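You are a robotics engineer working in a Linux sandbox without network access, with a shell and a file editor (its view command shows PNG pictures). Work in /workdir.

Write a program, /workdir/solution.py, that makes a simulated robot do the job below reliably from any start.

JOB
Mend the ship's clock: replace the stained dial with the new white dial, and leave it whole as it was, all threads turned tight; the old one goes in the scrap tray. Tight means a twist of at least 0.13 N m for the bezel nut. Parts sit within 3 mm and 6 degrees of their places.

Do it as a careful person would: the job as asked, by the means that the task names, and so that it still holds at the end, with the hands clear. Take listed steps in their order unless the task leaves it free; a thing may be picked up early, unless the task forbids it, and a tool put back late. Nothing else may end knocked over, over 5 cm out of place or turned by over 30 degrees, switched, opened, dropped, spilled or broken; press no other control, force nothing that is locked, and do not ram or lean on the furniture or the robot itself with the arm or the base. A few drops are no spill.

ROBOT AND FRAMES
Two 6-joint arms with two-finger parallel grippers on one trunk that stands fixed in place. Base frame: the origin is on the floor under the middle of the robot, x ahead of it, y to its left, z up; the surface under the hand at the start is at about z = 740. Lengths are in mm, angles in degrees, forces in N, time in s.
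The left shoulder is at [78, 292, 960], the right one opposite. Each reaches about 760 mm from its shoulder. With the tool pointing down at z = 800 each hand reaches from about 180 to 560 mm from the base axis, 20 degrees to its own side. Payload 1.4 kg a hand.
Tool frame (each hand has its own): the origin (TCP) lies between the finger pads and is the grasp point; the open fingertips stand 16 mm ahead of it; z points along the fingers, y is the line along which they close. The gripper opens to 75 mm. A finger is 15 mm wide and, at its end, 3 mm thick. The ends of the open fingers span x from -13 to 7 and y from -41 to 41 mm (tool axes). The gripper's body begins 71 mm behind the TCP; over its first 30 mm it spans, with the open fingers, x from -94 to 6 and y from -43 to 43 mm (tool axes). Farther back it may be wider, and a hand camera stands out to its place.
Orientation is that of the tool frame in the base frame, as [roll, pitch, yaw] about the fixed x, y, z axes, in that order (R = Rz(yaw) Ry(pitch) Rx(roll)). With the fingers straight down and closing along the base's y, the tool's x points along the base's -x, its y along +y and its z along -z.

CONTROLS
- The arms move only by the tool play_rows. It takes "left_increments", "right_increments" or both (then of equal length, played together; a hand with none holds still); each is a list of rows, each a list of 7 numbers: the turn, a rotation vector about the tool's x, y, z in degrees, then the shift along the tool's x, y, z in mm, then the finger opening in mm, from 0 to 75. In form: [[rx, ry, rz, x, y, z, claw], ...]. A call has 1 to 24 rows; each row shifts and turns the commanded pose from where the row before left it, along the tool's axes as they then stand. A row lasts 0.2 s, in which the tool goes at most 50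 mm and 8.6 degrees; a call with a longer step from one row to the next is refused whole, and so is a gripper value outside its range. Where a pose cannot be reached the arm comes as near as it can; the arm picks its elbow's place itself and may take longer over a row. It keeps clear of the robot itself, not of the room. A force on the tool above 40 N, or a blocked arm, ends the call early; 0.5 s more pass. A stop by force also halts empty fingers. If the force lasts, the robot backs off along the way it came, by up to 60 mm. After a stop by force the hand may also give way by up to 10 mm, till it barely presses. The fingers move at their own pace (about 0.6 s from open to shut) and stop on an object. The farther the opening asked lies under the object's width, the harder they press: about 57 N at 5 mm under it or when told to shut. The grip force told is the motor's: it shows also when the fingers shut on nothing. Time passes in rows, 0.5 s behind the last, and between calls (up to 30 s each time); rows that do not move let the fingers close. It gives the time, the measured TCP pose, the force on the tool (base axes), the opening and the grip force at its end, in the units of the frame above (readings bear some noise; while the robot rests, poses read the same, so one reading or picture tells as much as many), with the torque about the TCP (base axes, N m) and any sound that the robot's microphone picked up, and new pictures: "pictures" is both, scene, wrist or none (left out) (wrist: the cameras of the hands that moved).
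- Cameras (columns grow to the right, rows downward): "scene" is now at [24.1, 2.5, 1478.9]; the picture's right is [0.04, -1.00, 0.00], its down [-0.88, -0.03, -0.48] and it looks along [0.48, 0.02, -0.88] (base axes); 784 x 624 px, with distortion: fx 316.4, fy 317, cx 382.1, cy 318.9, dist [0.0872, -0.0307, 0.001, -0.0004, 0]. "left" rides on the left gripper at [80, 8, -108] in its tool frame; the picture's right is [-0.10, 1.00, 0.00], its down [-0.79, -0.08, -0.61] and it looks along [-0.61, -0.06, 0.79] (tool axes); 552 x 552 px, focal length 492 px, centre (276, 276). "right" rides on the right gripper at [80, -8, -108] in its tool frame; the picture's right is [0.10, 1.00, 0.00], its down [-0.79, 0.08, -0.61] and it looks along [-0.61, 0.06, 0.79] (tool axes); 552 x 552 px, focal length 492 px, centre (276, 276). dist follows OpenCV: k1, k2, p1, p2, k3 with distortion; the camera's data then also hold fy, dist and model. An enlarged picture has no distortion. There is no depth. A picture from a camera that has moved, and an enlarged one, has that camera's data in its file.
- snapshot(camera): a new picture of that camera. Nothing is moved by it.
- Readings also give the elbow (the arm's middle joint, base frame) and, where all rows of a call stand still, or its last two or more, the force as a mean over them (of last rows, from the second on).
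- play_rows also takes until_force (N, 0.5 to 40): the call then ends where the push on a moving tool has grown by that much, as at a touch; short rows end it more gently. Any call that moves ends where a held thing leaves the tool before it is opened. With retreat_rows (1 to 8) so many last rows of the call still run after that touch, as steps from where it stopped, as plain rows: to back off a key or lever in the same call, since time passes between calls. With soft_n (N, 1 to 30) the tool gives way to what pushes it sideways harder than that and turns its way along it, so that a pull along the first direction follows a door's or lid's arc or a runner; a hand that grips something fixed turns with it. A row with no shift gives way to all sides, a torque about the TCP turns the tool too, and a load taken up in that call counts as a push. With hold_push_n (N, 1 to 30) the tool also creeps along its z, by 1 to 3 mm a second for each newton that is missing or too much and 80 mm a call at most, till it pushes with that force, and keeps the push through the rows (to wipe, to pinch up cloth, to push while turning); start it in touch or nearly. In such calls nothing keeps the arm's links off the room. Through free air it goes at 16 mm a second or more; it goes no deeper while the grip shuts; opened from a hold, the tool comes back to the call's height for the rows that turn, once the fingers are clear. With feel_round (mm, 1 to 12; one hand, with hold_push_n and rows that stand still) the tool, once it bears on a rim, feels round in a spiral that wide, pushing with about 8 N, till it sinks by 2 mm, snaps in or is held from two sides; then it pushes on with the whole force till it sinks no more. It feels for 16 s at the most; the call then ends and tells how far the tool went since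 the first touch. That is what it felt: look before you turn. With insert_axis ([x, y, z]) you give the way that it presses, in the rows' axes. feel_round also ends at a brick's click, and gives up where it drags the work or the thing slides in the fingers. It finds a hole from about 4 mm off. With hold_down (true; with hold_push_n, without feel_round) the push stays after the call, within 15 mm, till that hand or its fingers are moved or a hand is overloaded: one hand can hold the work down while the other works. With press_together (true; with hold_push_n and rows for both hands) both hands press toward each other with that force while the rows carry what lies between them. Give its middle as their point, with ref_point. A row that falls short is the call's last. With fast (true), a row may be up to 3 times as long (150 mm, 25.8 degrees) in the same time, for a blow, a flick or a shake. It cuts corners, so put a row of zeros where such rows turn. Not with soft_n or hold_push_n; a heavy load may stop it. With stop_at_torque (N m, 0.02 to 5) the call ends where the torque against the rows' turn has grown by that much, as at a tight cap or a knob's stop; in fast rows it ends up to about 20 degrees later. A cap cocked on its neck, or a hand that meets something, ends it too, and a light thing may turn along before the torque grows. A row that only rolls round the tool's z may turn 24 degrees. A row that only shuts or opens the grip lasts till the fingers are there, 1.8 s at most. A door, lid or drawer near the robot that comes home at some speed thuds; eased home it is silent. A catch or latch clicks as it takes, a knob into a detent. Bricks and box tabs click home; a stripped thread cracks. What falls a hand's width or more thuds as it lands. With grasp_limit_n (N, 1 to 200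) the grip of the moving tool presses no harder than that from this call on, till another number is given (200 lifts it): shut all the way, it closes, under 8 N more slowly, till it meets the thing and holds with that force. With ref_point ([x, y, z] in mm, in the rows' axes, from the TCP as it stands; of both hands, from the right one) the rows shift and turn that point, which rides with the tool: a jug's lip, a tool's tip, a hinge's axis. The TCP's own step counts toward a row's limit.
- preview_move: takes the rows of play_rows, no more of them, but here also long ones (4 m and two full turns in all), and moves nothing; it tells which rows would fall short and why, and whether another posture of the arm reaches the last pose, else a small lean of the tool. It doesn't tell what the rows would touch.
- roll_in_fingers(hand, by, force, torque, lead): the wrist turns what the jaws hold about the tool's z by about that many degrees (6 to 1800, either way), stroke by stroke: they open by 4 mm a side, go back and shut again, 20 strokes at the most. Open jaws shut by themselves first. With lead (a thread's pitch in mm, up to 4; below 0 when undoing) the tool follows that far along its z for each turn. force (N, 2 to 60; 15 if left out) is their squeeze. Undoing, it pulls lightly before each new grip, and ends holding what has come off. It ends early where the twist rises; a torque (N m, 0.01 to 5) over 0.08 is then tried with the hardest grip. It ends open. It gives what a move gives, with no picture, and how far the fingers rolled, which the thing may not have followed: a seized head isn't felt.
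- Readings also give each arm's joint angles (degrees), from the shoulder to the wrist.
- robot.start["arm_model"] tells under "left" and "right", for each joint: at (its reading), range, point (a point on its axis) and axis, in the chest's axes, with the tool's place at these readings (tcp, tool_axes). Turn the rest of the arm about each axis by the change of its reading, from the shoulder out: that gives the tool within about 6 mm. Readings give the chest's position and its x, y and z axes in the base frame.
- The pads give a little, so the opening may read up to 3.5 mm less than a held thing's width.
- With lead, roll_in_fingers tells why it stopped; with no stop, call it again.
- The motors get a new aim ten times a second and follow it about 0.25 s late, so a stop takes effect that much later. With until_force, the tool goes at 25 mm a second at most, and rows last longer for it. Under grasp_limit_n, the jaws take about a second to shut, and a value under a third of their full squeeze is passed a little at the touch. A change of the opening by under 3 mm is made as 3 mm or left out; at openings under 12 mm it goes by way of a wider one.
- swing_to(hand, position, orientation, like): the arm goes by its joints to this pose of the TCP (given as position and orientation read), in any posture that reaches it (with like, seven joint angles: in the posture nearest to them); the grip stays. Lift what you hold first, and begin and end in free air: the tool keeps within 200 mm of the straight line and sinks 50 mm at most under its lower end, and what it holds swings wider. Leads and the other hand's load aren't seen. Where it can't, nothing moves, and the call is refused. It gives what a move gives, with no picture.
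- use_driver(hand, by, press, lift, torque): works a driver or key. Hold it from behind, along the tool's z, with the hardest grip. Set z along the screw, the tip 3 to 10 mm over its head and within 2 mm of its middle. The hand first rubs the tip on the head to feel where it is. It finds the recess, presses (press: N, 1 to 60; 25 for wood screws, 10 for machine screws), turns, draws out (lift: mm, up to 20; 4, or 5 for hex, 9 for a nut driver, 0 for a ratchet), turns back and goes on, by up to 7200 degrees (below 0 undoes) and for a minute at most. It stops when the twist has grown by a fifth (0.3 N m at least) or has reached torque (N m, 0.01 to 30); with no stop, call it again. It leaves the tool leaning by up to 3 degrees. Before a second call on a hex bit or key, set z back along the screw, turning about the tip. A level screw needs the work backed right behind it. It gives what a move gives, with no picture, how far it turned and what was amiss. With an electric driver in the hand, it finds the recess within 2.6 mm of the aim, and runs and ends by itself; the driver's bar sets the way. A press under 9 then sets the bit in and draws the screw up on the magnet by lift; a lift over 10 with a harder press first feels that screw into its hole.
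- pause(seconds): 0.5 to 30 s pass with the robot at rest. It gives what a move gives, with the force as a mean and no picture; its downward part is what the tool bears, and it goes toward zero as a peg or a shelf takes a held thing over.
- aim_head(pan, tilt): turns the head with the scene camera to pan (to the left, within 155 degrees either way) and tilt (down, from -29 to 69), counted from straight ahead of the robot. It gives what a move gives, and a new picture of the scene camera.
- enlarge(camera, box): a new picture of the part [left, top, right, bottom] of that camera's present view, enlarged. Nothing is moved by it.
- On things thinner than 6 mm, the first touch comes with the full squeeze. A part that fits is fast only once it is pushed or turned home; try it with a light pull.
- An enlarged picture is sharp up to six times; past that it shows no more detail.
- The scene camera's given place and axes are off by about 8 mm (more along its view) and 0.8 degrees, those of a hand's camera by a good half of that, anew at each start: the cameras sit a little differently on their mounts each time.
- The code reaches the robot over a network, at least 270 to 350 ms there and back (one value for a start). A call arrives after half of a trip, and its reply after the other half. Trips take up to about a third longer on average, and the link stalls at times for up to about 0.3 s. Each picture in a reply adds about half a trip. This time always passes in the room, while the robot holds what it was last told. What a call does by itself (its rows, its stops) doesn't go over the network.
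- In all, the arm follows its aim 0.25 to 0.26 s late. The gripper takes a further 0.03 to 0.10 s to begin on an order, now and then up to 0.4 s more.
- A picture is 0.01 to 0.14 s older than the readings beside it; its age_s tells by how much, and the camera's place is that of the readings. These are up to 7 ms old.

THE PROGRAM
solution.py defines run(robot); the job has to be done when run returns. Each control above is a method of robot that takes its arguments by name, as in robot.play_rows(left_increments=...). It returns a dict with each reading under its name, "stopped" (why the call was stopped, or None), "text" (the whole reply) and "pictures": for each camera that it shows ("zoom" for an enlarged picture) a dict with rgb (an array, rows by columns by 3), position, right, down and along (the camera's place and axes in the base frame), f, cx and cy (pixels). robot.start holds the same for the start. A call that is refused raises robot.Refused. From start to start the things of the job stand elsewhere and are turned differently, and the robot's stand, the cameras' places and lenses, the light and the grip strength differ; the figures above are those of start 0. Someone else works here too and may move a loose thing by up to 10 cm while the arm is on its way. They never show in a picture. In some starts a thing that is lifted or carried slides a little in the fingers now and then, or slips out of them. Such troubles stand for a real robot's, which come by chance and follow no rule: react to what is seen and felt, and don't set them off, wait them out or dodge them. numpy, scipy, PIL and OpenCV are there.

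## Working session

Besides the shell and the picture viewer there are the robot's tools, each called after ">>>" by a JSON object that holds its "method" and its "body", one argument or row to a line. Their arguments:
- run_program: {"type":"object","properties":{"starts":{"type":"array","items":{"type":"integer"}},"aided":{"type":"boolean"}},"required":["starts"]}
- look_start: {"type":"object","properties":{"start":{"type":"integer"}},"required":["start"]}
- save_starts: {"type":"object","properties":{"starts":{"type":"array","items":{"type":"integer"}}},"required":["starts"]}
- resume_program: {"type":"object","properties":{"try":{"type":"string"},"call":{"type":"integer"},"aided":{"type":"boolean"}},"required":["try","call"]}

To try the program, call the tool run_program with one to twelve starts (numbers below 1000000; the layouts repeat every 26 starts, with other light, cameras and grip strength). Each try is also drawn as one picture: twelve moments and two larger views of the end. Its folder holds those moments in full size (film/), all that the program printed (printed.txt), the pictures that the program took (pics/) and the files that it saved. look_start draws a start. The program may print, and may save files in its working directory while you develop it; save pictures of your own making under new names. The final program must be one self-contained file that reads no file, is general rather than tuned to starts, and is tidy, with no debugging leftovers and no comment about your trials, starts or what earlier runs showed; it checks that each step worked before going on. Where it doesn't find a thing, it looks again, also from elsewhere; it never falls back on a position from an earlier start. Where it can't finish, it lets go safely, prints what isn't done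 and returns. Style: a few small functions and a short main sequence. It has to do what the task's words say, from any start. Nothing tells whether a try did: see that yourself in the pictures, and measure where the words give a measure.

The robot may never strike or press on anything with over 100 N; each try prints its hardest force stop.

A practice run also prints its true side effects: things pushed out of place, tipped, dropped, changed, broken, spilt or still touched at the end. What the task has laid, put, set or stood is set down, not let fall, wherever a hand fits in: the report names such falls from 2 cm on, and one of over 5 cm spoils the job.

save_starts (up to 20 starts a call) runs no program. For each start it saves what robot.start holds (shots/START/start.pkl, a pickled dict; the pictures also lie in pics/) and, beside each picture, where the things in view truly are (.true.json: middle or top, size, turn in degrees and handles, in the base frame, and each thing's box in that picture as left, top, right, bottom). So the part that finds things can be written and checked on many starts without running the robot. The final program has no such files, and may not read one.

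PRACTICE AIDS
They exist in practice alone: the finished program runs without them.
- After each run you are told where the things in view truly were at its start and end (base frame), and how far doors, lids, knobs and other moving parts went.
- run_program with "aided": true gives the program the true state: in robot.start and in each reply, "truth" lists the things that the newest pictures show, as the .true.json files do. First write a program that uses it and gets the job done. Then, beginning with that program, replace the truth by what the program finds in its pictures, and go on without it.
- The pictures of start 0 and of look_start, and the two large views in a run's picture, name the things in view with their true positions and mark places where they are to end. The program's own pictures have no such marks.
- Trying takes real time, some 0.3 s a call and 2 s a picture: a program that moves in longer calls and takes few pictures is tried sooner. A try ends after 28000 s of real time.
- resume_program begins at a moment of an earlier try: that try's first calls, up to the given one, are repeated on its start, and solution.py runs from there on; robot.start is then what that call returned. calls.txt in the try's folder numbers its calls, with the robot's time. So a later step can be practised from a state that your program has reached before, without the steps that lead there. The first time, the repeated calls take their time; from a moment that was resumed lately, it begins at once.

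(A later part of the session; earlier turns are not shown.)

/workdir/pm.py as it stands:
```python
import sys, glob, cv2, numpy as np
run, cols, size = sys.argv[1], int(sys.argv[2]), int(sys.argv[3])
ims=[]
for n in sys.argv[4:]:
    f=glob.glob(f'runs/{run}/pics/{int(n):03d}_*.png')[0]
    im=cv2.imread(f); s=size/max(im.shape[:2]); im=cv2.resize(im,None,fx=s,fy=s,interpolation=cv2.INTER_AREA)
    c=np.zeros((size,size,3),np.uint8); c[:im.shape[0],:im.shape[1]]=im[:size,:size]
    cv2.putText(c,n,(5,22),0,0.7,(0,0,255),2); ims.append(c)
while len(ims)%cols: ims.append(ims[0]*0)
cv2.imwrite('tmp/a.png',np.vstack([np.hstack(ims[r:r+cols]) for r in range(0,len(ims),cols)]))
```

View /workdir/runs/048_start194/film.png

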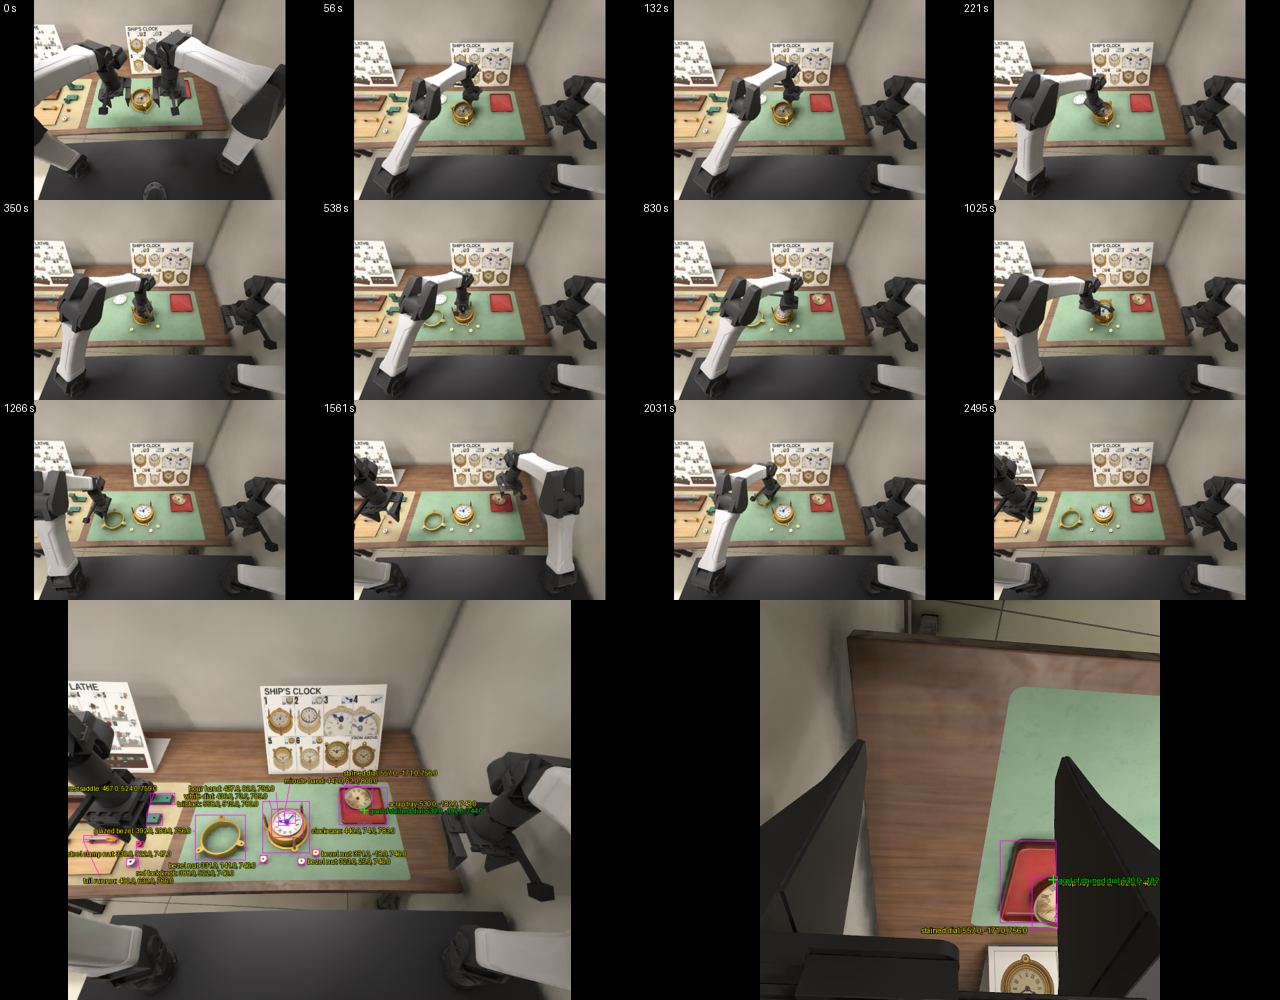

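```bash
cd /workdir && sed -n 400,520p runs/048_start194/calls.txt | cut -c1-200; cat dev/x0.py dev/x2.py dev/tail.py
```

```text
400 993.2 s play_rows
401 993.6 s enlarge
402 994.4 s snapshot
403 999.8 s play_rows
404 1000.2 s enlarge
405 1001.0 s snapshot
406 1006.4 s play_rows
407 1006.8 s enlarge
408 1007.6 s snapshot
409 1013.1 s play_rows
410 1013.5 s enlarge
411 1014.3 s snapshot
412 1021.4 s play_rows
413 1025.5 s play_rows
414 1025.8 s enlarge
415 1026.6 s snapshot
416 1033.7 s play_rows
417 1037.8 s play_rows
418 1038.1 s enlarge
419 1039.0 s snapshot
420 1042.5 s play_rows
421 1047.0 s play_rows
422 1051.5 s play_rows
423 1053.3 s play_rows
424 1053.7 s enlarge
425 1054.5 s snapshot
426 1060.0 s play_rows
427 1060.4 s enlarge
428 1061.2 s snapshot
429 1066.6 s play_rows
430 1067.0 s enlarge
431 1067.8 s snapshot
432 1073.3 s play_rows
433 1073.6 s enlarge
434 1074.4 s snapshot
435 1081.5 s play_rows
436 1085.6 s play_rows
437 1085.9 s enlarge
438 1086.8 s snapshot
439 1093.9 s play_rows
440 1097.9 s play_rows
441 1098.3 s enlarge
442 1099.1 s snapshot
443 1102.4 s play_rows
444 1106.9 s play_rows
445 1111.3 s play_rows
446 1113.2 s play_rows
447 1113.6 s enlarge
448 1114.4 s snapshot
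449 1119.8 s play_rows
450 1120.2 s enlarge
451 1121.0 s snapshot
452 1126.3 s play_rows
453 1126.7 s enlarge
454 1127.5 s snapshot
455 1133.0 s play_rows
456 1133.3 s enlarge
457 1134.2 s snapshot
458 1141.3 s play_rows
459 1145.4 s play_rows
460 1145.7 s enlarge
461 1146.5 s snapshot
462 1153.8 s play_rows
463 1157.9 s play_rows
464 1158.2 s enlarge
465 1159.0 s snapshot
466 1162.6 s play_rows
467 1167.1 s play_rows
468 1171.6 s play_rows
469 1173.5 s play_rows
470 1173.8 s enlarge
471 1174.7 s snapshot
472 1180.2 s play_rows
473 1180.5 s enlarge
474 1181.4 s snapshot
475 1187.0 s play_rows
476 1187.4 s enlarge
477 1188.2 s snapshot
478 1193.8 s play_rows
479 1194.1 s enlarge
480 1194.9 s snapshot
481 1202.2 s play_rows
482 1206.2 s play_rows
483 1206.6 s enlarge
484 1207.4 s snapshot
485 1214.6 s play_rows
486 1218.7 s play_rows
487 1219.0 s enlarge
488 1219.8 s snapshot
489 1223.4 s play_rows
490 1227.9 s play_rows
491 1232.4 s play_rows
492 1236.3 s play_rows
493 1239.6 s play_rows
494 1241.8 s play_rows
495 1243.5 s play_rows
496 1246.5 s play_rows
497 1249.2 s play_rows
498 1249.5 s enlarge
499 1253.5 s play_rows
500 1253.9 s enlarge
501 1257.4 s play_rows
502 1257.7 s enlarge
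503 1262.4 s play_rows
504 1262.8 s enlarge
505 1265.6 s play_rows
506 1266.0 s enlarge
507 1268.3 s play_rows
508 1270.2 s play_rows
509 1271.6 s play_rows
510 1273.7 s play_rows
511 1278.2 s play_rows
512 1278.5 s enlarge
513 1283.0 s play_rows
514 1283.4 s enlarge
515 1284.2 s snapshot
516 1289.7 s play_rows
517 1290.1 s enlarge
518 1290.9 s snapshot
519 1296.4 s play_rows
520 1296.8 s enlarge
def begin(robot):
    left, right = Arm(robot, 'left'), Arm(robot, 'right')
    T = robot.start['truth']
    c = np.mean([x['centre'] for x in T if x['name'] == 'bezel nut'], 0)
    clock = flat(c[0], c[1], TABLE, T[0]['yaw'])
    right.move(tips_at((280, -330, 960), 0))
    whole = CASE + BEZEL.raised(44) + DIAL.raised(44)
    for k in range(3): whole = whole + on_post(NUT, k, 76)
    a = bearing(c[:2]-left.base)
    left.move(tips_at((*(c[:2]-polar(70, a)), TABLE+150), a))
    v = left.look(); free = v.free.copy(); left.find_mount(v)
    v = left.look()
    clock = left.sight(v, whole, clock, (1, .5), 2, 35, [(0,0,0,0,0,0,i,j,k) for i in (-3,0,3) for j in (-3,0,3) for k in (-3,3)], 4)
    left.move(tips_at((*(c[:2]-polar(35, a)), TABLE+110), a))
    clock = left.sight(left.look(), whole, clock)
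    say(left.offset, unframe(clock))
    return left, right, clock, whole, a

LAY = {(380, 77): 0, (487, 65): 1, (390, 77): 2, (390, 44): 3, (324, -9): 4, (368, -29): 5, (273, 100): 6, (362, -40): 7, (373, 98): 8, (407, 48): 9, (367, 73): 10, (319, 55): 11, (440, 74): 12, (452, 47): 13, (269, 45): 14, (321, 9): 15, (494, 72): 16, (489, 79): 17, (434, 115): 18, (399, 22): 19, (435, 73): 20, (452, 8): 21, (370, 48): 22, (353, 31): 23, (351, 113): 24, (381, -36): 25}
def layout(robot):
    c = robot.start['truth'][0]['centre']; return LAY[min(LAY, key=lambda k: abs(k[0]-c[0])+abs(k[1]-c[1]))]
def tr(*n): say(REC.true(*n))
def rel(part):
    return unframe(inv(B.clock @ up(part.out) @ part.home) @ part.arm.pose() @ part.held)
def trace(cls, *names):
    for name in names:
        def wrapf(f, name=name):
            def g(self, *a, **k):
                r = f(self, *a, **k)
                part = next((x for x in a if isinstance(x, Part)), getattr(self, 'nut', None))
                arm = next((x for x in a if isinstance(x, Arm)), None) or getattr(self, 'arm', None) or (part and part.arm)
                tag = name + ' ' + (part.name if part else '') + (' -> %s' % (unframe(r) if isinstance(r, np.ndarray) else r,) if name in ('gauge', 'visit', 'tighten', 'comes_off', 'lower', 'touch_down') else '')
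                if part and part.arm: tag += ' rel%s h=%.1f' % (rel(part), B.height(part))
                st(arm, tag) if arm else say(tag)
                return r
            return g
        setattr(cls, name, wrapf(getattr(cls, name)))
trace(Bench, 'take', 'lift', 'release', 'hover', 'lower', 'press', 'gauge', 'visit', 'guide')
trace(Thread, 'approach', 'comes_off', 'tighten')
_play = Arm.play
def play(self, **k):
    import sys
    n = len(self.rows); ok = _play(self, **k); f = sys._getframe(2); caller = f.f_code.co_name
    if caller in ('lift', 'press'): p = next(p for p in B.parts if p.arm is self); say('  %s rows %d' % (caller, n), rel(p), 'h=%.1f' % B.height(p), 'F', self.reply[self.side+'_force'])
    elif caller == 'touch_down': st(self, '  touch')
    elif k.get('stop_at_torque') or k.get('fast'): say('  stroke', ok, apply(self.pose(), (0, 0, TIP))-(0, 0, TABLE), '%.0f' % heading_of(self.pose()), self.width, self.reply['stopped'] or '')
    return ok
Arm.play = play
def state(b):
    return dict(parts=[(p.pose, p.out) for p in (*b.parts, b.tray)], b={k: getattr(b, k) for k in ('clock', 'correction', 'clutter')},
                arms=[{k: v for k, v in vars(a).items() if k not in ('robot', 'lens', 'reply')} for a in b.arms], berth=b.berth and b.berth[2],
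                table={k: v for k, v in vars(b.table).items() if k != 'view'})
_attempt = attempt; STEP = 0; STATES = {}
def attempt(b, step, part):
    global STEP
    STATES[REC.n] = (STEP, state(b)); pickle.dump(STATES, open('states.pkl', 'wb'))
    say('STEP', STEP, step.__name__, part.name); _attempt(b, step, part); STEP += 1
    say('DONE', [x for x in REC.true(part.name, 'case')], unframe(b.pose(part)))
def setup(robot):
    global B, STEP
    if 'RESUME' in globals():
        run_, n = RESUME; now = robot.start; robot.start = pickle.load(open('/workdir/runs/%s/log.pkl' % run_, 'rb'))[0]
        b = B = Bench(robot); SS = pickle.load(open('/workdir/runs/%s/states.pkl' % run_, 'rb')); k = max(x for x in SS if x <= n); STEP, S = SS[k]
        for p, (p.pose, p.out) in zip((*b.parts, b.tray), S['parts']): pass
        vars(b).update(S['b']); b.berth = (0, 0, S['berth']) if S['berth'] is not None else None
        for a, d in zip(b.arms, S['arms']):
            vars(a).update(d)
            if k != n: a.note(now); a.aim = a.read
        b.table = Survey.__new__(Survey); vars(b.table).update(S['table'])
    else:
        b = B = Bench(robot); look_round(b); say('begun', unframe(b.clock), [a.offset for a in b.arms]); tr('case', 'white')
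    return b
def main(robot):
    b = setup(robot)
    try:
        for step, part in job(b)[STEP:]: attempt(b, step, part)
        say('ALL DONE'); builtins.print('ALL DONE')
    except Trouble as e: say('GAVE UP', e); builtins.print('GAVE UP', e); b.let_go()
    b.retire()
_seek = Bench.seek
def seek(b, part):
    try: _seek(b, part)
    finally:
        T = b.pose(part); say('SEEK', part.name, T[:3, 3], 'yaw %.0f tilt %.0f' % (yaw_of(T), tilt_of(T)), 'home' if part.pose is None else 'ASTRAY' if part.astray else '', REC.true(part.name))
Bench.seek = seek

# ======== dev harness
import pickle, time, os
np.set_printoptions(precision=2, suppress=True, linewidth=170)
FITS = []
import builtins
LOGF = open('log.txt', 'w')
def print(*a, **k):
    k.pop('flush', 0); builtins.print(*a, **k, file=LOGF, flush=True)
class Rec:
    def __init__(s, robot, replay=None, upto=0):
        s.robot = robot; s.log = []; s.Refused = robot.Refused; s.old = []; s.n = 0
        s.start = robot.start
        if replay:
            s.start, old = pickle.load(open('/workdir/runs/%s/log.pkl' % replay, 'rb'))[:2]
            s.old = old[:upto]
        s.truth = s.start.get('truth'); s.t = 0
    def __getattr__(s, name):
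        def f(**k):
            s.n += 1
            if s.n <= len(s.old):
                n0, k0, r0 = s.old[s.n-1]
                assert n0 == name, (s.n, n0, name)
                s.log.append((n0, k0, r0)); r = dict(r0)
                r['pictures'] = {c: dict(p, rgb=cv2.imdecode(p['rgb'], 1)) for c, p in r0['pictures'].items()}
                if s.n == len(s.old): print('---- live from here')
            else:
                try: r = getattr(s.robot, name)(**k); r0 = dict(r)
                except s.Refused as e: print('   [%d REFUSED] %s' % (s.n, e)); s.n -= 1; raise
                r0['pictures'] = {c: dict(p, rgb=cv2.imencode('.png', p['rgb'])[1]) for c, p in r['pictures'].items()}
                s.log.append((name, k, r0))
            s.truth = r.get('truth', s.truth); s.t = r.get('time_s', s.t)
            extra = [l for l in r['text'].split('\n') if not l.startswith(('time_s', 'left_', 'right_', 'chest', 'head', 'left joints', 'right joints')) and 'times; it has' not in l and l.strip() and l != 'taken']
            if extra: print('   [%d %s]' % (s.n, name), ' | '.join(extra)[:400])
            return r
        return f
    def save(s):
        pickle.dump((s.start, s.log, FITS), open('log.pkl', 'wb'))
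    def true(s, *names):
        return [(x['name'], [int(v) for v in x['centre']], int(x['yaw']), x['tilt']) for x in (s.truth or []) if 'centre' in x and any(n in x['name'] for n in names)]
REC = None
_locate = locate
def locate(view, shape, pose, sigma, span, *a, **k):
    q, x = _locate(view, shape, pose, sigma, span, *a, **k)
    T = pose(x); E = shape.seen(T); uv = view.project(T, E)[0]
    FITS.append(dict(n=REC.n, q=q, x=x, T=T, T0=pose(0*x), uv=uv.astype(np.float32), ok=view.shows(uv), free=cv2.imencode('.png', view.free)[1], sigma=sigma, span=span))
    print('      fit@%d q=%.2f n=%d' % (REC.n, q, view.shows(uv).sum()), x)
    return q, x
T00 = time.time()
def say(*a): print('[%d %.0fs %.0fr]' % (REC.n, REC.t, time.time()-T00), *a, flush=True)
def st(arm, tag=''):
    P = arm.pose(); r = arm.reply; h = arm.side
    say(tag, 'tip', apply(P, (0, 0, TIP)) - (0, 0, TABLE), 'head %.1f' % heading_of(P), 'z', np.degrees(P[:2, 2]), 'aim-read', arm.aim[:3, 3]-arm.read[:3, 3], 'F', r.get(h+'_mean force', r[h+'_force']), 'T', r[h+'_wrist_torque'], 'w', arm.width, r[h+'_grip_force'])
def run(robot):
    global REC
    REC = Rec(robot, *globals().get('REPLAY', ()))
    import traceback
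    try: main(REC)
    except Exception:
        print(traceback.format_exc()); builtins.print(traceback.format_exc()[-300:])
    finally:
        say('end'); REC.save(); builtins.print('calls', REC.n, 'sim', REC.t, 'real', int(time.time()-T00))
```

```bash
cd /workdir && python pm.py 048_start194 4 450 401 404 407 410 411 414 415 418 419 433 437 441
```

```text
Traceback (most recent call last):
  File "/workdir/pm.py", line 5, in <module>
    f=glob.glob(f'runs/{run}/pics/{int(n):03d}_*.png')[0]
      ~~~~~~~~~~~~~~~~~~~~~~~~~~~~~~~~~~~~~~~~~~~~~~~~^^^
IndexError: list index out of range
```

View /workdir/tmp/a.png

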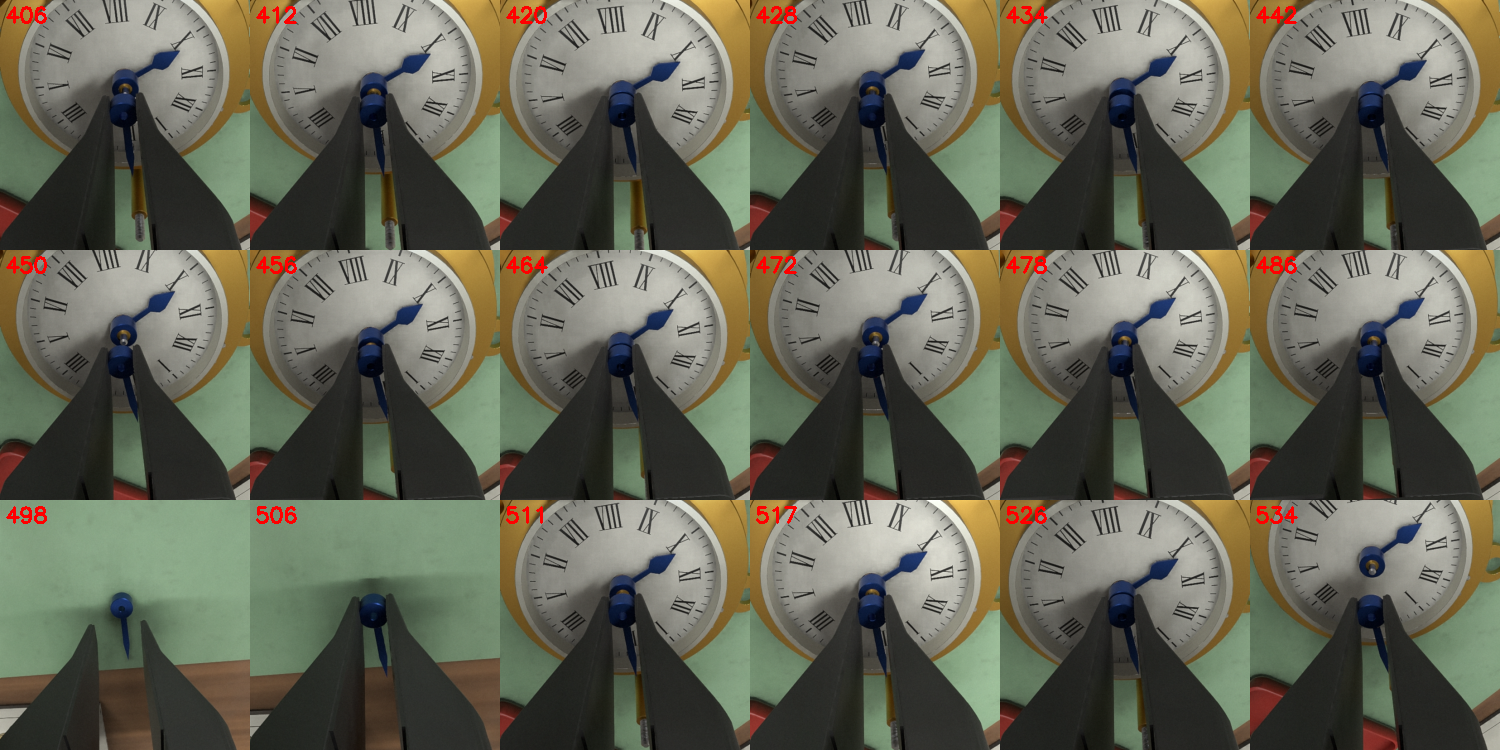

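```bash
cd /workdir && ls runs/048_start194/pics/*.png | sed 's/.*\///; s/.png//' | awk -F_ '$1+0>=370 && $1+0<=600' | tr '\n' ' '
```

```text
370_left 373_zoom 374_left 376_zoom 377_left 380_zoom 381_left 384_zoom 385_left 399_left 400_zoom 402_zoom 404_zoom 410_zoom 412_zoom 413_left 415_zoom 416_left 419_zoom 420_left 422_zoom 423_left 426_zoom 427_left 438_left 439_zoom 441_zoom 443_zoom 451_zoom 453_zoom 454_left 456_zoom 457_left 459_zoom 460_left 462_zoom 463_left 467_zoom 468_left 471_zoom 472_left 477_zoom 478_left 480_zoom 481_left 483_zoom 484_left 486_zoom 487_left 491_zoom 492_left 495_zoom 496_left 501_zoom 502_left 504_zoom 505_left 507_zoom 508_left 510_zoom 511_left 515_zoom 516_left 519_zoom 520_left 525_zoom 526_left 528_zoom 529_left 531_zoom 532_left 534_zoom 535_left 539_zoom 540_left 543_zoom 544_left 554_zoom 556_zoom 558_zoom 560_zoom 563_zoom 569_zoom 571_zoom 572_left 574_zoom 575_left 577_zoom 578_left 580_zoom 581_left 584_zoom 585_left 588_zoom 589_left 595_zoom 596_left 598_zoom 599_left 
```

```bash
cd /workdir && python pm.py 048_start194 4 450 453 459 462 467 471 472 486 491 495 515 519 520
```

```text
(no output)
```

View /workdir/tmp/a.png

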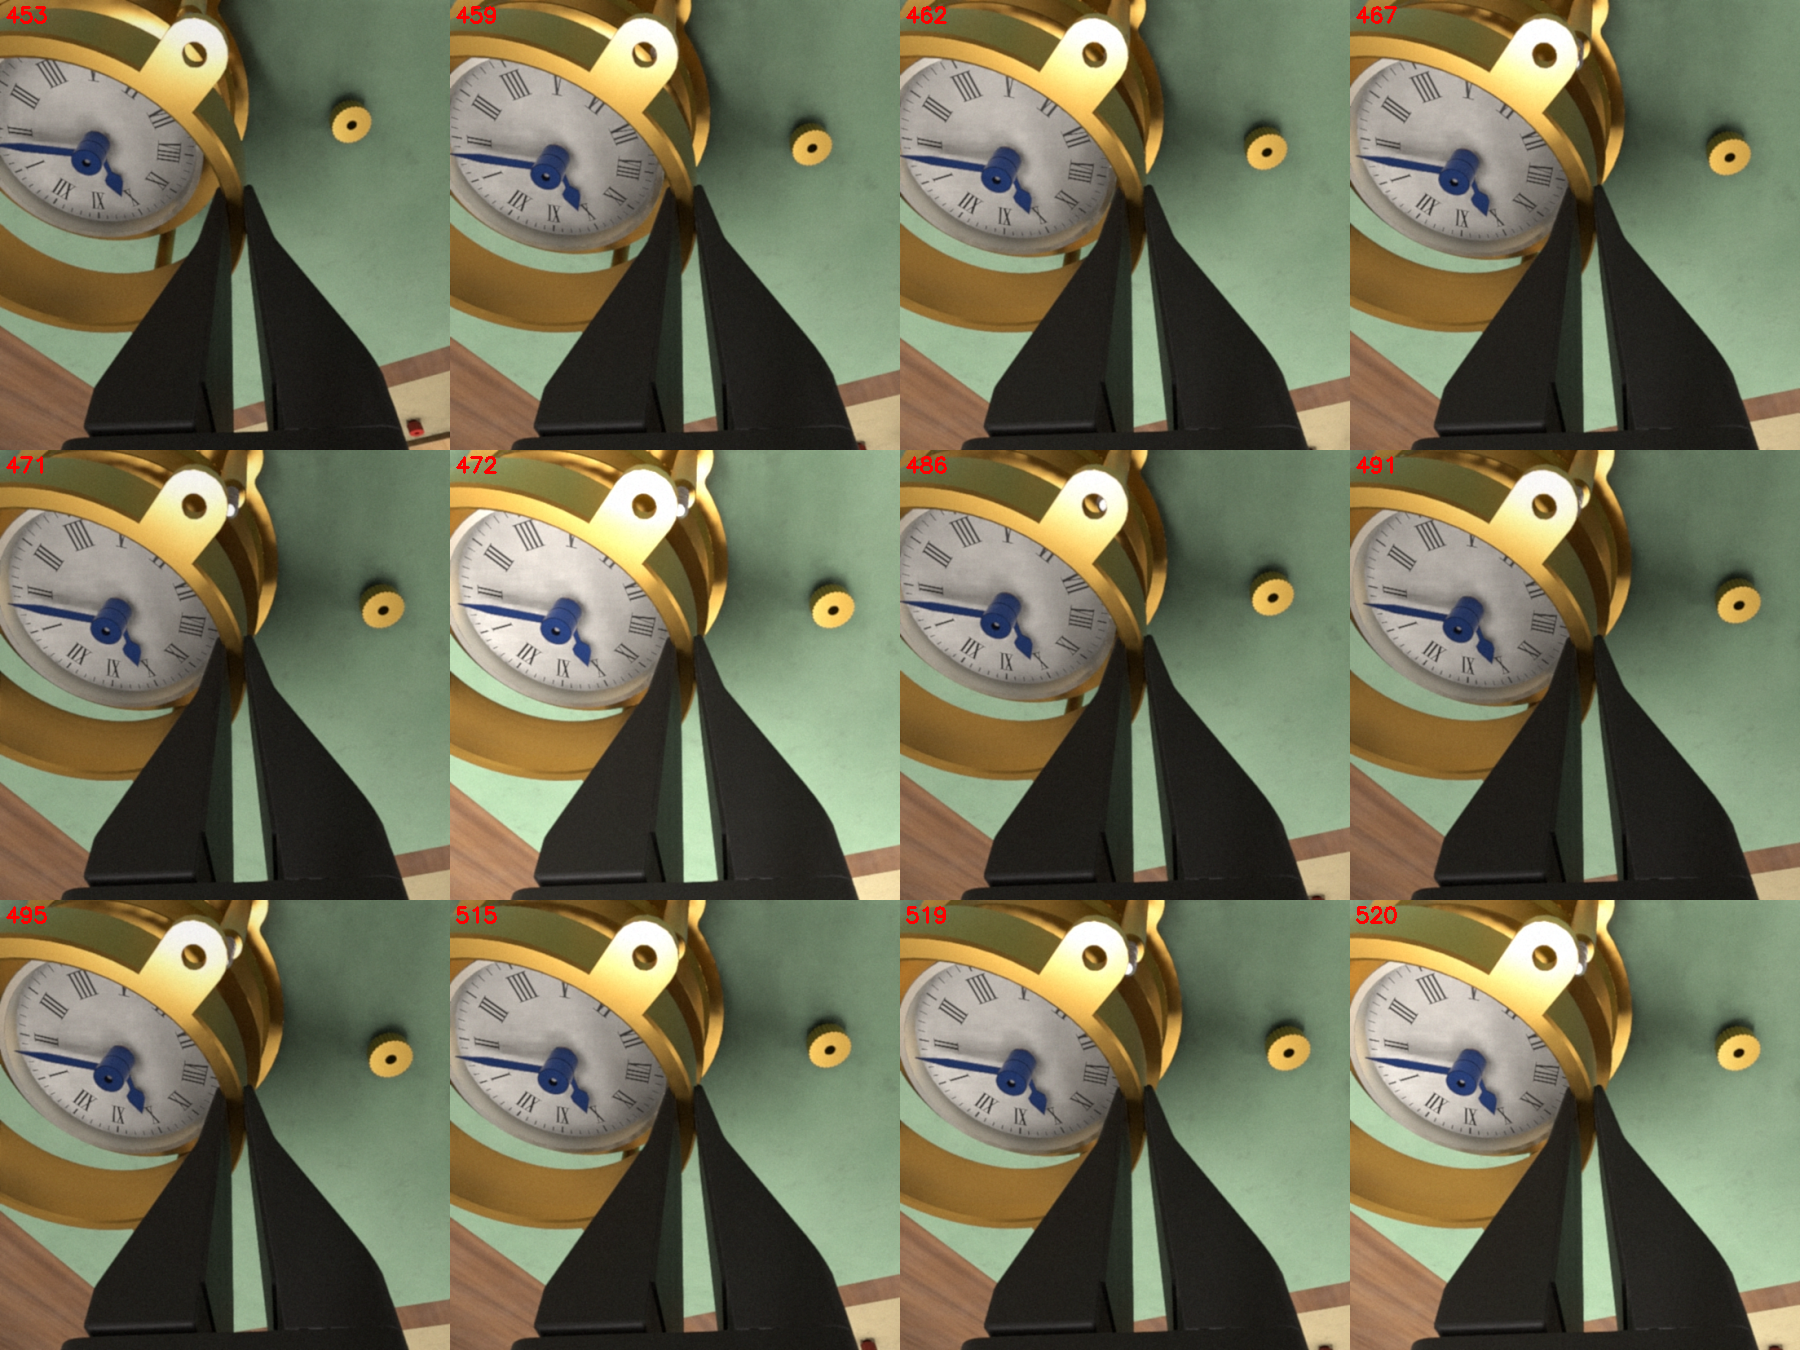

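```bash
cd /workdir && cat dev/rel.py dev/offline.py dev/x13.py | head -150; cat src/c_vision.py; cat runs/048_start194/pics/486_zoom.json
```

```text
import sys,pickle,glob,numpy as np
np.set_printoptions(precision=1,suppress=True,linewidth=200)
for d in sorted(glob.glob('runs/02*')):
    st,log=pickle.load(open(d+'/log.pkl','rb'))[:2]
    for i,(name,k,r) in enumerate(log):
        if 'snap' in r['text'] and name=='play_rows':
            side=next(x.split('_')[0] for x in k if 'increments' in x)
            out=[]
            for l in log[i-1:i+3]:
                if l[0]=='play_rows' and side+'_increments' in l[1]:
                    R=np.array(l[1][side+'_increments']); out.append('%d:%.0f z%.1f F%.0f%s'%(len(R),-R[:,5].sum(),l[2][side+'_position'][2]-r[side+'_position'][2],l[2][side+'_force'][2],' POP' if 'pop' in l[2]['text'] else ''))
            print(d[5:],i+1,' | '.join(out))
exec(open('dev/lib.py').read())
import time
S=pickle.load(open('tmp/scenes.pkl','rb'))
class Rb:
    def __init__(s,k): s.k=k; s.start=pickle.load(open(f'shots/{k}/start.pkl','rb'))
    def aim_head(s,**k): pass
    def enlarge(s,**k):
        p=pic(S[s.k][0]); K=np.array([[p['f'],0,p['cx']-.5],[0,p['fy'],p['cy']-.5],[0,0,1]]); l,t,r,b=k['box']; z=784/(r-l)
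        K2=np.array([[p['f']*z,0,(p['cx']-l)*z-.5],[0,p['f']*z,(p['cy']-t)*z-.5],[0,0,1]])
        m=cv2.initUndistortRectifyMap(K,np.array(p['dist']),None,K2,(784,int((b-t)*z)),cv2.CV_32FC1)
        return dict(pictures=dict(zoom=dict(p,rgb=cv2.remap(p['rgb'],*m,cv2.INTER_CUBIC),f=K2[0,0],cx=K2[0,2]+.5,cy=K2[1,2]+.5)))
Bench.retire=lambda s,but=None:None; Bench.meet=lambda s,*a:s.clock
def bench(k):
    b=Bench(Rb(k)); b.begin(0,55); return b
if __name__=='__main__':
  ims=[]
  for k in sorted(S):
    t0=time.time(); b=bench(k); T={x['name']:x for x in S[k][2] if 'centre' in x}; c=np.mean([x['centre'] for x in S[k][2] if x['name']=='bezel nut'],0)
    print(k,'clock',b.clock[:2,3]-c[:2],'%.1f'%wrap(yaw_of(b.clock)-T['clock case']['yaw']),'dial',b.new.pose[:2,3]-T['white dial']['centre'][:2],'tray',b.tray.pose[:2,3]-T['scrap tray']['centre'][:2],'%.1f'%((yaw_of(b.tray.pose)-T['scrap tray']['yaw']+45)%90-45),'%.1fs'%(time.time()-t0))
    t=b.table; im=np.dstack([t.leaflets*150+t.white*100,t.mat*120+t.brass*250+t.white*100,t.red*255+t.brass*200+t.things*50]).astype(np.uint8)[::-1,::-1]; ims.append(cv2.resize(im,None,fx=.66,fy=.66,interpolation=cv2.INTER_AREA))
  while len(ims)%5: ims.append(ims[0]*0)
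  cv2.imwrite('tmp/a.png',np.vstack([np.hstack(ims[i:i+5]) for i in range(0,len(ims),5)]))

# ======== probe: twist each nut of a finished clock, in small steps
import pickle
START = 177
class Late:
    def __init__(s, robot):
        s.robot, s.Refused = robot, robot.Refused
        s.start = dict(pickle.load(open('/workdir/shots/%d/start.pkl' % START, 'rb')))
        r = robot.pause(seconds=0.5)
        s.start.update({k: v for k, v in r.items() if k != 'pictures'})
        s.start['pictures'] = {c: robot.snapshot(camera=c)['pictures'][c] for c in ('left', 'right')}
    def __getattr__(s, name):
        return getattr(s.robot, name)
def run(robot):
    T = robot.snapshot(camera='scene')['truth']
    late = Late(robot)
    bench = Bench(late)
    for arm in bench.arms:
        arm.agree()
    c = np.mean([x['centre'] for x in T if x['name'] == 'bezel nut'], 0)
    bench.clock = flat(c[0], c[1], TABLE, [x for x in T if x['name'] == 'clock case'][0]['yaw'])
    bench.old.pose = flat(*[x for x in T if x['name'] == 'stained dial'][0]['centre'][:2], TABLE)
    bench.tray.pose = bench.old.pose
    bench.survey()
    for arm in bench.handiest(bench.clock):
        bench.meet(arm, (0.5, 0.5))
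    for nut in bench.nuts:
        th = Thread(bench, nut); arm = th.arm
        at = bench.pose(nut)[:2, 3]
        def yaw():
            t = robot.snapshot(camera=arm.side)['truth']
            n = [x['yaw'] for x in t if x['name'] == 'bezel nut' and norm(np.array(x['centre'][:2]) - at) < 20]
            return n[0] if n else None
        first = th.ends[1]
        th.approach(first)
        y0 = yaw()
        arm.along(th.tool(first - a) for a in (3, 6, 9, 12, 12)); arm.go()
        free = arm.reply[arm.side + '_wrist_torque'][2]
        arm.grip(0)
        out = []
        for a in range(13, 40):
            arm.along([th.tool(first - a)] * 2); arm.play()
            tz = arm.reply[arm.side + '_wrist_torque'][2]
            out.append((a - 12, round(tz - free, 2), yaw()))
            if abs(tz - free) > 0.22:
                break
        print('nut', at.round(), arm.side, 'yaw before', y0, 'free', free, '(turn, twist over free, nut yaw):', out)
        arm.grip(nut.opening)
        arm.move(up(25) @ arm.pose(), 8)
    bench.retire()
# ---------------------------------------------------------------- fitting outlines to pictures

class View:
    """A picture, its colour gradients and the pixels that no finger covers."""

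    def __init__(self, picture):
        self.rgb, self.f = picture['rgb'], picture['f']
        self.centre = np.array([picture['cx'], picture['cy']]) - 0.5
        self.camera = frame(picture['position'])
        axes = np.array([picture[k] for k in ('right', 'down', 'along')]).T
        self.camera[:3, :3] = Rotation.from_matrix(axes).as_matrix()
        r, g, b = cv2.split(np.log(cv2.GaussianBlur(self.rgb.astype(np.float32), (0, 0), 0.8) + 20))
        self.colour = np.dstack([(r + g + b) / 3, 2 * (r - g), 0.75 * (r + g - 2 * b)])
        self.gx = cv2.Sobel(self.colour, cv2.CV_32F, 1, 0) / 8
        self.gy = cv2.Sobel(self.colour, cv2.CV_32F, 0, 1) / 8
        self.free = np.ones(self.rgb.shape[:2], np.uint8)

    def pixels(self, points):
        return points[..., :2] / np.maximum(points[..., 2:], 1) * self.f + self.centre

    def cover(self, points, margin):
        """Mark the hull of these points (camera frame) as hidden."""
        hull = cv2.convexHull(np.clip(self.pixels(points), -8000, 8000).round().astype(np.int32))
        cv2.fillConvexPoly(self.free, hull, 0)
        cv2.polylines(self.free, [hull], True, 0, 2 * margin + 1)

    def keep(self, mask):
        """Drop the edges that do not border on a mask."""
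        mask = cv2.dilate(mask.astype(np.uint8), np.ones((11, 11)))[..., None]
        self.gx, self.gy = self.gx * mask, self.gy * mask

    def shows(self, uv):
        height, width = self.free.shape
        col, row = np.clip(uv, 0, [width - 1, height - 1]).astype(int).T
        return (uv > 3).all(1) & (uv < [width - 4, height - 4]).all(1) & (self.free[row, col] > 0)

    def project(self, T, edges):
        """The pixels of edge points, and the edges' normals in the picture."""
        points = apply(T, edges[:, :3])
        uv = self.pixels(points)
        along = self.pixels(points + 0.1 * edges[:, 3:] @ T[:3, :3].T) - uv
        return uv, along[:, ::-1] * [-1, 1] / (norm(along, axis=1)[:, None] + 1e-9)

    def match(self, uv, normals, reach):
        """How far along each normal the best edge lies, and how clear it is."""
        steps = np.arange(-2 * reach, 2 * reach + 1) / 2
        slope = 0
        for side in (-1.5, 0, 1.5):
            at = (uv + side * normals[:, ::-1] * [1, -1])[:, None] + normals[:, None] * steps[:, None]
            gx, gy = (cv2.remap(g, at.astype(np.float32), None, cv2.INTER_LINEAR) for g in (self.gx, self.gy))
            slope = slope + (gx * normals[:, None, :1] + gy * normals[:, None, 1:]) / 3
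        g = norm(slope, axis=2)
        peak = np.pad((g[:, 1:-1] >= g[:, 2:]) & (g[:, 1:-1] > g[:, :-2]), ((0, 0), (1, 1)))
        k = np.argmax(peak * g / (g + 0.08) * np.exp(-0.5 * (steps / (0.6 * reach)) ** 2), 1).clip(1, len(steps) - 2)
        i = np.arange(len(k))
        a, b, c = g[i, k - 1], g[i, k], g[i, k + 1]
        offset = steps[k] + 0.25 * np.clip((a - c) / np.minimum(a - 2 * b + c, -1e-6), -1, 1)
        return offset, peak[i, k] * b ** 2 / (b ** 2 + 0.03 ** 2)


def search(view, shape, guesses, span):
    """Slide each guessed pose (camera frame) over the picture by up to span mm; returns scores and poses."""
    depth = apply(guesses[0], shape.middle)[2]
    span = span * view.f / depth
    step = int(np.clip(span / 25 + 1.5, 2, 5))
    total = np.sqrt((view.gx ** 2 + view.gy ** 2).sum(2)) + 1e-6
    maps = []
    for cos, sin in polar(1, np.arange(8) * 22.5).T.astype(np.float32):
        g = norm(view.gx * cos + view.gy * sin, axis=2)
        m = cv2.dilate((g / total) ** 6 * g / (g + 0.04), np.ones((2 * step - 1,) * 2))
        maps.append(np.pad(np.where(view.free, cv2.GaussianBlur(m, (0, 0), 0.6 * step), 0.3), 1, constant_values=0.3))
    maps, shifts, found = np.array(maps, np.float32), np.arange(-int(span / step), span / step + 0.1).astype(int) * step, []
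    for T in guesses:
        edges = shape.seen(T)
        uv, normals = view.project(T, edges[::len(edges) // 400 + 1])
        way = np.round(bearing(normals.T) / 22.5).astype(int) % 8
        cols, rows = (np.clip(uv[:, [k]].round().astype(int) + 1 + shifts, 0, maps.shape[2 - k] - 1) for k in (0, 1))
        score = maps[way[:, None, None], rows[:, :, None], cols[:, None, :]].mean(0)
        row, col = np.unravel_index(score.argmax(), score.shape)
        found.append((score.max(), frame(np.array([shifts[col], shifts[row], 0]) * depth / view.f) @ T))
    return found


def fit(view, shape, pose, sigma, x, T):
    """From x and T on, find the x (0 give or take sigma) for which pose(x) lays the shape on the picture's edges.

    Returns how clear an edge each visible point of the outline has under it, and x.
    """
    prior = np.diag(np.array(sigma, float) ** -2)
    for reach in (0, 0, 8, 6, 4, 3, 2, 2):
        edges = shape.seen(T)
        edges = edges[view.shows(view.project(T, edges)[0])]
        if len(edges) < 12:
            return np.zeros(1), x
        uv, normals = view.project(T, edges)
        offset, weight = view.match(uv, normals, reach) if reach else (0, np.ones(len(uv)))
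        here, *moved = (((view.pixels(apply(pose(x + d), edges[:, :3])) - uv) * normals).sum(1)
                        for d in np.vstack([0 * x, 1e-3 * np.eye(len(x))]))
        J, step = (np.array(moved) - here).T / 1e-3, 0 * x
        for _ in range(6):
            miss = offset - here - J @ step
            w = weight / (1 + (miss / (0.2 * reach + 0.2)) ** 2) ** 2 / 3 if reach else weight
            step = np.linalg.solve(J.T @ (J * w[:, None]) + prior, J.T @ (w * (offset - here)) - prior @ x)
        x = x + step
        T = pose(x)
    return weight * (abs(miss) < 1.3), x


def locate(view, shape, pose, sigma, span, variants=((),), tries=1):
    """Search and fit; returns the share of the outline that fits, and x. Each variant is an x to begin the search with."""
    starts = [np.pad(np.array(x, float), (0, len(sigma) - len(x))) for x in variants]
    found = sorted(zip(search(view, shape, [pose(x) for x in starts], span), starts), key=lambda item: -item[0][0])
    fits = [(score, *fit(view, shape, pose, sigma, x, T)) for (score, T), x in found[:tries]]
    _, hits, x = max(fits, key=lambda item: item[0] * item[1].sum())
    return hits.mean(), x


def dial_turn(view, T, widest):
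    """By how much, up to widest, the dial's numerals and ticks are turned from its pose T (camera frame)."""
    angles = np.arange(1440) / 4

    def ink(radii):
        uv = view.pixels(apply(T, np.array([np.c_[polar(r, angles).T, 0 * angles + 1.5] for r in radii])))
        light = cv2.remap(view.colour[..., 0], uv.astype(np.float32), None, cv2.INTER_LINEAR).mean(0)
        dark = (maximum_filter1d(light, 90, mode='wrap') - light) * (shown := view.shows(uv.reshape(-1, 2)).reshape(len(radii), -1).all(0))
        return (dark - dark.sum() / max(1, shown.sum())) * shown

    widths = np.array([2.2, 4.4, 6.5, 8.7, 4, 6.2, 8.3, 10.5, 6.2, 4, 6.2, 8.3])
    numerals = (abs(wrap(angles[:, None] - 60 + 30 * np.arange(12))) < 0.8 * widths).any(1)
    turns, dark = np.arange(-widest, widest, 0.25), ink(np.arange(29, 37))
    turn = turns[np.argmax([np.roll(numerals, int(4 * t)) @ dark for t in turns])]
    return turn + np.angle(ink(np.arange(41.3, 43.3, 0.5)) @ np.exp(60j * np.radians(angles - turn)), deg=True) / 60


{"position": [336.0, 21.6, 945.8], "right": [-0.8603, 0.5095, -0.02], "down": [0.379, 0.6652, 0.6433], "along": [0.3411, 0.5458, -0.7654], "f": 492.2, "cx": 276.0, "cy": 276.0, "age_s": 0.099}
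```

```bash
cd /workdir && cat src/a_geom.py src/b_shapes.py
```

```text
"""Mend the ship's clock: take it apart, change the dial and build it up again.

The arms' readings are off by millimetres and degrees, so every part is found by fitting its
outline to a hand camera's picture, and each such fit also corrects the joint angles of that arm.
Poses are 4 x 4 matrices in the base frame; lengths are in mm, angles in degrees.
"""
import re
from functools import lru_cache
from itertools import chain, islice, product

import cv2
import numpy as np
from numpy.linalg import inv, norm
from scipy.ndimage import maximum_filter1d
from scipy.optimize import lsq_linear
from scipy.spatial.transform import Rotation

TABLE = 740.0
TIP = 16.0  # the fingertips stand this far ahead of the TCP


class Trouble(Exception):
    """A step has not worked."""


# ---------------------------------------------------------------- poses

def frame(shift=(0, 0, 0), turn=(0, 0, 0)):
    T = np.eye(4)
    T[:3, :3] = cv2.Rodrigues(np.radians(np.array(turn, float)))[0]
    T[:3, 3] = shift
    return T


def unframe(T):
    return np.r_[T[:3, 3], Rotation.from_matrix(T[:3, :3]).as_rotvec(degrees=True)]


def flat(x, y, z, yaw=0):
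    return frame((x, y, z), (0, 0, yaw))


def attitude(T):
    return frame(-T[:3, 3]) @ T


def up(height):
    return frame((0, 0, height))


def apply(T, points):
    return np.asarray(points) @ T[:3, :3].T + T[:3, 3]


def bearing(vector):
    return np.degrees(np.arctan2(vector[1], vector[0]))


def yaw_of(T):
    return bearing(T[:3, 0])


def tilt_of(T):
    return np.degrees(np.arccos(np.clip(T[2, 2], -1, 1)))


def wrap(angle):
    return (angle + 180) % 360 - 180


def polar(radius, angle):
    return radius * np.array([np.cos(np.radians(angle)), np.sin(np.radians(angle))])


def tips_at(point, heading, lean=0):
    """The tool pose with the fingertips at point, the camera facing heading and the fingers leaning that way."""
    return flat(*point, heading) @ frame(turn=(0, 180 - lean, 0)) @ up(-TIP)


def heading_of(tool):
    return bearing(tool[:3, 1]) - 90


# ---------------------------------------------------------------- the parts' shapes

def ring(x, y, radius, z, start=0, sweep=360):
    """Edge points (place and direction) on a level circle."""
    count = int(max(40, 2.5 * radius) * sweep / 360 + 1)
    cos, sin = polar(1, start + sweep * (np.arange(count) + 0.5) / count)
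    return np.c_[x + radius * cos, y + radius * sin, np.full(count, z), -sin, cos, 0 * cos]


def path(*corners, gap=2.0):
    """Edge points on straight lines from corner to corner."""
    pieces = []
    for a, b in zip(np.array(corners, float), np.array(corners[1:], float)):
        count = int(norm(b - a) / gap + 1)
        pieces.append(np.c_[a + np.outer((np.arange(count) + 0.5) / count, b - a), np.tile((b - a) / norm(b - a), (count, 1))])
    return np.vstack(pieces)


class Shape:
    """Edges, upright cylinders (x, y, radius, low, high) whose sides show, and tubes (with a bore) that hide edges."""

    def __init__(self, edges, sides=(), tubes=()):
        self.edges, self.sides, self.tubes = np.vstack(edges), list(sides), list(tubes)
        self.middle = self.edges[:, :3].mean(0)

    def __add__(self, other):
        return Shape([self.edges, other.edges], self.sides + other.sides, self.tubes + other.tubes)

    def placed(self, T):
        def shifted(x, y, radius, low, high, *bore):
            x, y, z = apply(T, (x, y, 0))
            return (x, y, radius, low + z, high + z, *bore)
        edges = np.c_[apply(T, self.edges[:, :3]), self.edges[:, 3:] @ T[:3, :3].T]
        return Shape([edges], [shifted(*s) for s in self.sides], [shifted(*t) for t in self.tubes])

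    def behind(self, other):
        return Shape([self.edges], self.sides, self.tubes + other.tubes)

    def lowest(self, T):
        return apply(T, self.edges[:, :3])[:, 2].min()

    def grounded(self, T):
        """T's attitude, with the shape's lowest point at height 0."""
        return up(-self.lowest(attitude(T))) @ attitude(T)

    def holds(self, points, margin):
        """Which points lie in the tubes, widened by margin."""
        inside = np.zeros(points.shape[:-1], bool)
        for x, y, radius, low, high, bore in self.tubes:
            off = (points[..., 0] - x) ** 2 + (points[..., 1] - y) ** 2
            inside |= ((off < (radius + margin) ** 2) & (off >= (bore and max(0, bore - margin)) ** 2)
                       & (points[..., 2] > low - 0.01) & (points[..., 2] < high - 0.3))
        return inside

    def seen(self, T):
        """The edge points that a camera sees, if T is the shape's pose in its frame."""
        eye, edges = inv(T)[:3, 3], [self.edges]
        for x, y, radius, low, high in self.sides:
            away = eye[:2] - (x, y)
            for sign in (-1, 1):
                foot = polar(radius, bearing(away) + sign * np.degrees(np.arccos(min(1, radius / norm(away))))) + (x, y)
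                edges.append(path((*foot, low), (*foot, high), gap=np.clip((high - low) / 8, 0.7, 3)))
        edges = np.vstack(edges)
        rays = eye - edges[:, :3]
        rays = edges[:, None, :3] + (rays / norm(rays, axis=1)[:, None])[:, None] * np.r_[0:16:0.8, 16:110:2.5][:, None]
        return edges[~self.holds(rays, -0.3).any(1)]


def fingers(opening):
    """The outline of both fingers in the tool frame."""
    one = np.vstack([path((6.85, 2.26, 16.1), (6.7, 7.4, -11.55), (6.5, 16.55, -32.85)),
                     path((4.7, 0.13, 15.7), (-4.4, 0.18, 15.7), (-16.7, 0.14, 1.95), (-26.4, 0.72, -9)),
                     path((5.96, 0.08, 15.5), (6.4, 2.3, 16.07), gap=0.6)]) + [0, opening / 2, 0, 0, 0, 0]
    return Shape([one, one * [1, -1, 1, 1, -1, 1]])


FINGER_HULLS = (np.array([(6.4, 0, 16), (6.9, 2.3, 16.1), (-4.4, 0, 16), (6.7, 7.4, -11.5), (8, 0, -11.5), (-27, 0, -9)]),
                np.array([(6.7, 7.4, -11.5), (8, 0, -11.5), (-27, 0, -9), (6.5, 34, -70), (10, 0, -70), (-72, 0, -70)]))
PALM = np.array([(6, -70, -58), (6, 70, -58), (6, -70, -110), (6, 70, -110)])


@lru_cache
def hand_points(opening):
    """Points all over the fingers and what they sweep, the body, the camera and its line of sight, in the tool frame."""
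    points = [(x, side * y, TIP - h) for h in range(0, 110, 5) for x in np.arange(7, -8 - 0.9 * h, -6) for side in (-1, 1)
              for y in np.linspace(opening / 2 * (h < 10), opening / 2 + 2.5 + 0.3 * h, 5)]
    points += [(x, y, -80) for x in range(20, 111, 15) for y in (-30, 0, 30)]
    return np.array(points + [(80 * k, 0, TIP - 124 * k) for k in np.arange(0.2, 1, 0.05)])


def clock_hand(height, bore, *blade):
    """A hand along x: its hub, and a blade with these corners (length, half width)."""
    outline = [path(*[(x, side * y, 1.2) for x, y in blade], gap=0.8) for side in (-1, 1)]
    return Shape([ring(0, 0, 6, height - 0.2), ring(0, 0, 6.05, 0.2), ring(0, 0, bore, height), ring(0, 0, bore, -0.1), *outline],
                 [(0, 0, 6.05, 1, height)], [(0, 0, 6, 0, height, 0)])


# The clock's frame: origin on the table under the arbor, y towards XII. A part's origin is under its middle.
POST_ANGLES = (30, 150, 270)
POSTS = [polar(71, a) for a in POST_ANGLES]
DOTS = [polar(36, a) for a in (20, 140, 260)] + [(6.5, 18.6), (-16, -6), (15, -18.5)]
CASE = Shape([ring(0, 0, 70.2, 3.8, a + 10, 100) for a in POST_ANGLES]
             + [ring(*p, 11.1, 3.8, a - 80, 160) for p, a in zip(POSTS, POST_ANGLES)]
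             + [ring(0, 82.7, 10, 3.8, -30, 240), ring(0, 82.7, 5, 3.8), ring(0, 0, 59.7, 43.9), ring(0, 0, 46, 44.1)]
             + [ring(*p, 3, 44.1)[::2] for p in DOTS] + [ring(*p, 4, 69.8)[::2] for p in POSTS],
             [(0, 0, 60, 10, 43)] + [side for p in POSTS for side in ((*p, 4.05, 8, 68), (*p, 2.45, 72, 85))],
             [(0, 0, 69.3, 0, 3.5, 0), (0, 0, 59.8, 0, 44, 0), (0, 0, 2.9, 44, 55, 0), (0, 82.7, 9.5, 0, 3.5, 5.5)]
             + [tube for p in POSTS for tube in ((*p, 4.1, 0, 70, 0), (*p, 2.4, 70, 86, 0))])
DIAL = Shape([ring(0, 0, 48, 11.3), ring(0, 0, 44.9, 10.8), ring(0, 0, 5.25, 1.5)], [],
             [(0, 0, 48, 0, 11, 45), (0, 0, 48, -1.6, 1.5, 5.3)])
HOUR = clock_hand(9, 3.1, (6, 1.3), (15, 1.2), (17.8, 4.1), (21, 4.1), (29, 0))
MINUTE = clock_hand(8, 1.75, (6, 1.5), (28, 1.9), (40, 0.2))
WALL = Shape([ring(0, 0, 59.9, 30.7), ring(0, 0, 53.4, 30.8), ring(0, 0, 60.05, 1.2)], [(0, 0, 60, 2, 30)], [(0, 0, 59.8, 0, 30.7, 53.5)])
LUGS = Shape([ring(*p, 9, 31.7, a - 90, 180) for p, a in zip(POSTS, POST_ANGLES)], [],
             [(*(k * p), 8.5, 26, 31.5, 0) for p in POSTS for k in (0.88, 1)])
BEZEL, UPTURNED = WALL + LUGS, WALL + LUGS.placed(up(-26))
NUT = Shape([ring(0, 0, radius, z) for radius, z in ((9.9, 13), (9.9, 4), (6.9, 0.2), (2.75, 13), (2.75, -0.1))],
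            [(0, 0, 9.9, 4, 13), (0, 0, 6.9, 0, 4)], [(0, 0, 9.85, 4, 13, 0), (0, 0, 6.9, 0, 4.3, 0)])
TRAY = Shape([path((-60, 74.5, 16), (60, 74.5, 16))], [], [(x, 72, 5, 0, 16, 0) for x in range(-72, 72, 9)])
TRAY = sum((TRAY.placed(flat(0, 0, 0, a)) for a in (90, 180, 270)), TRAY)
```

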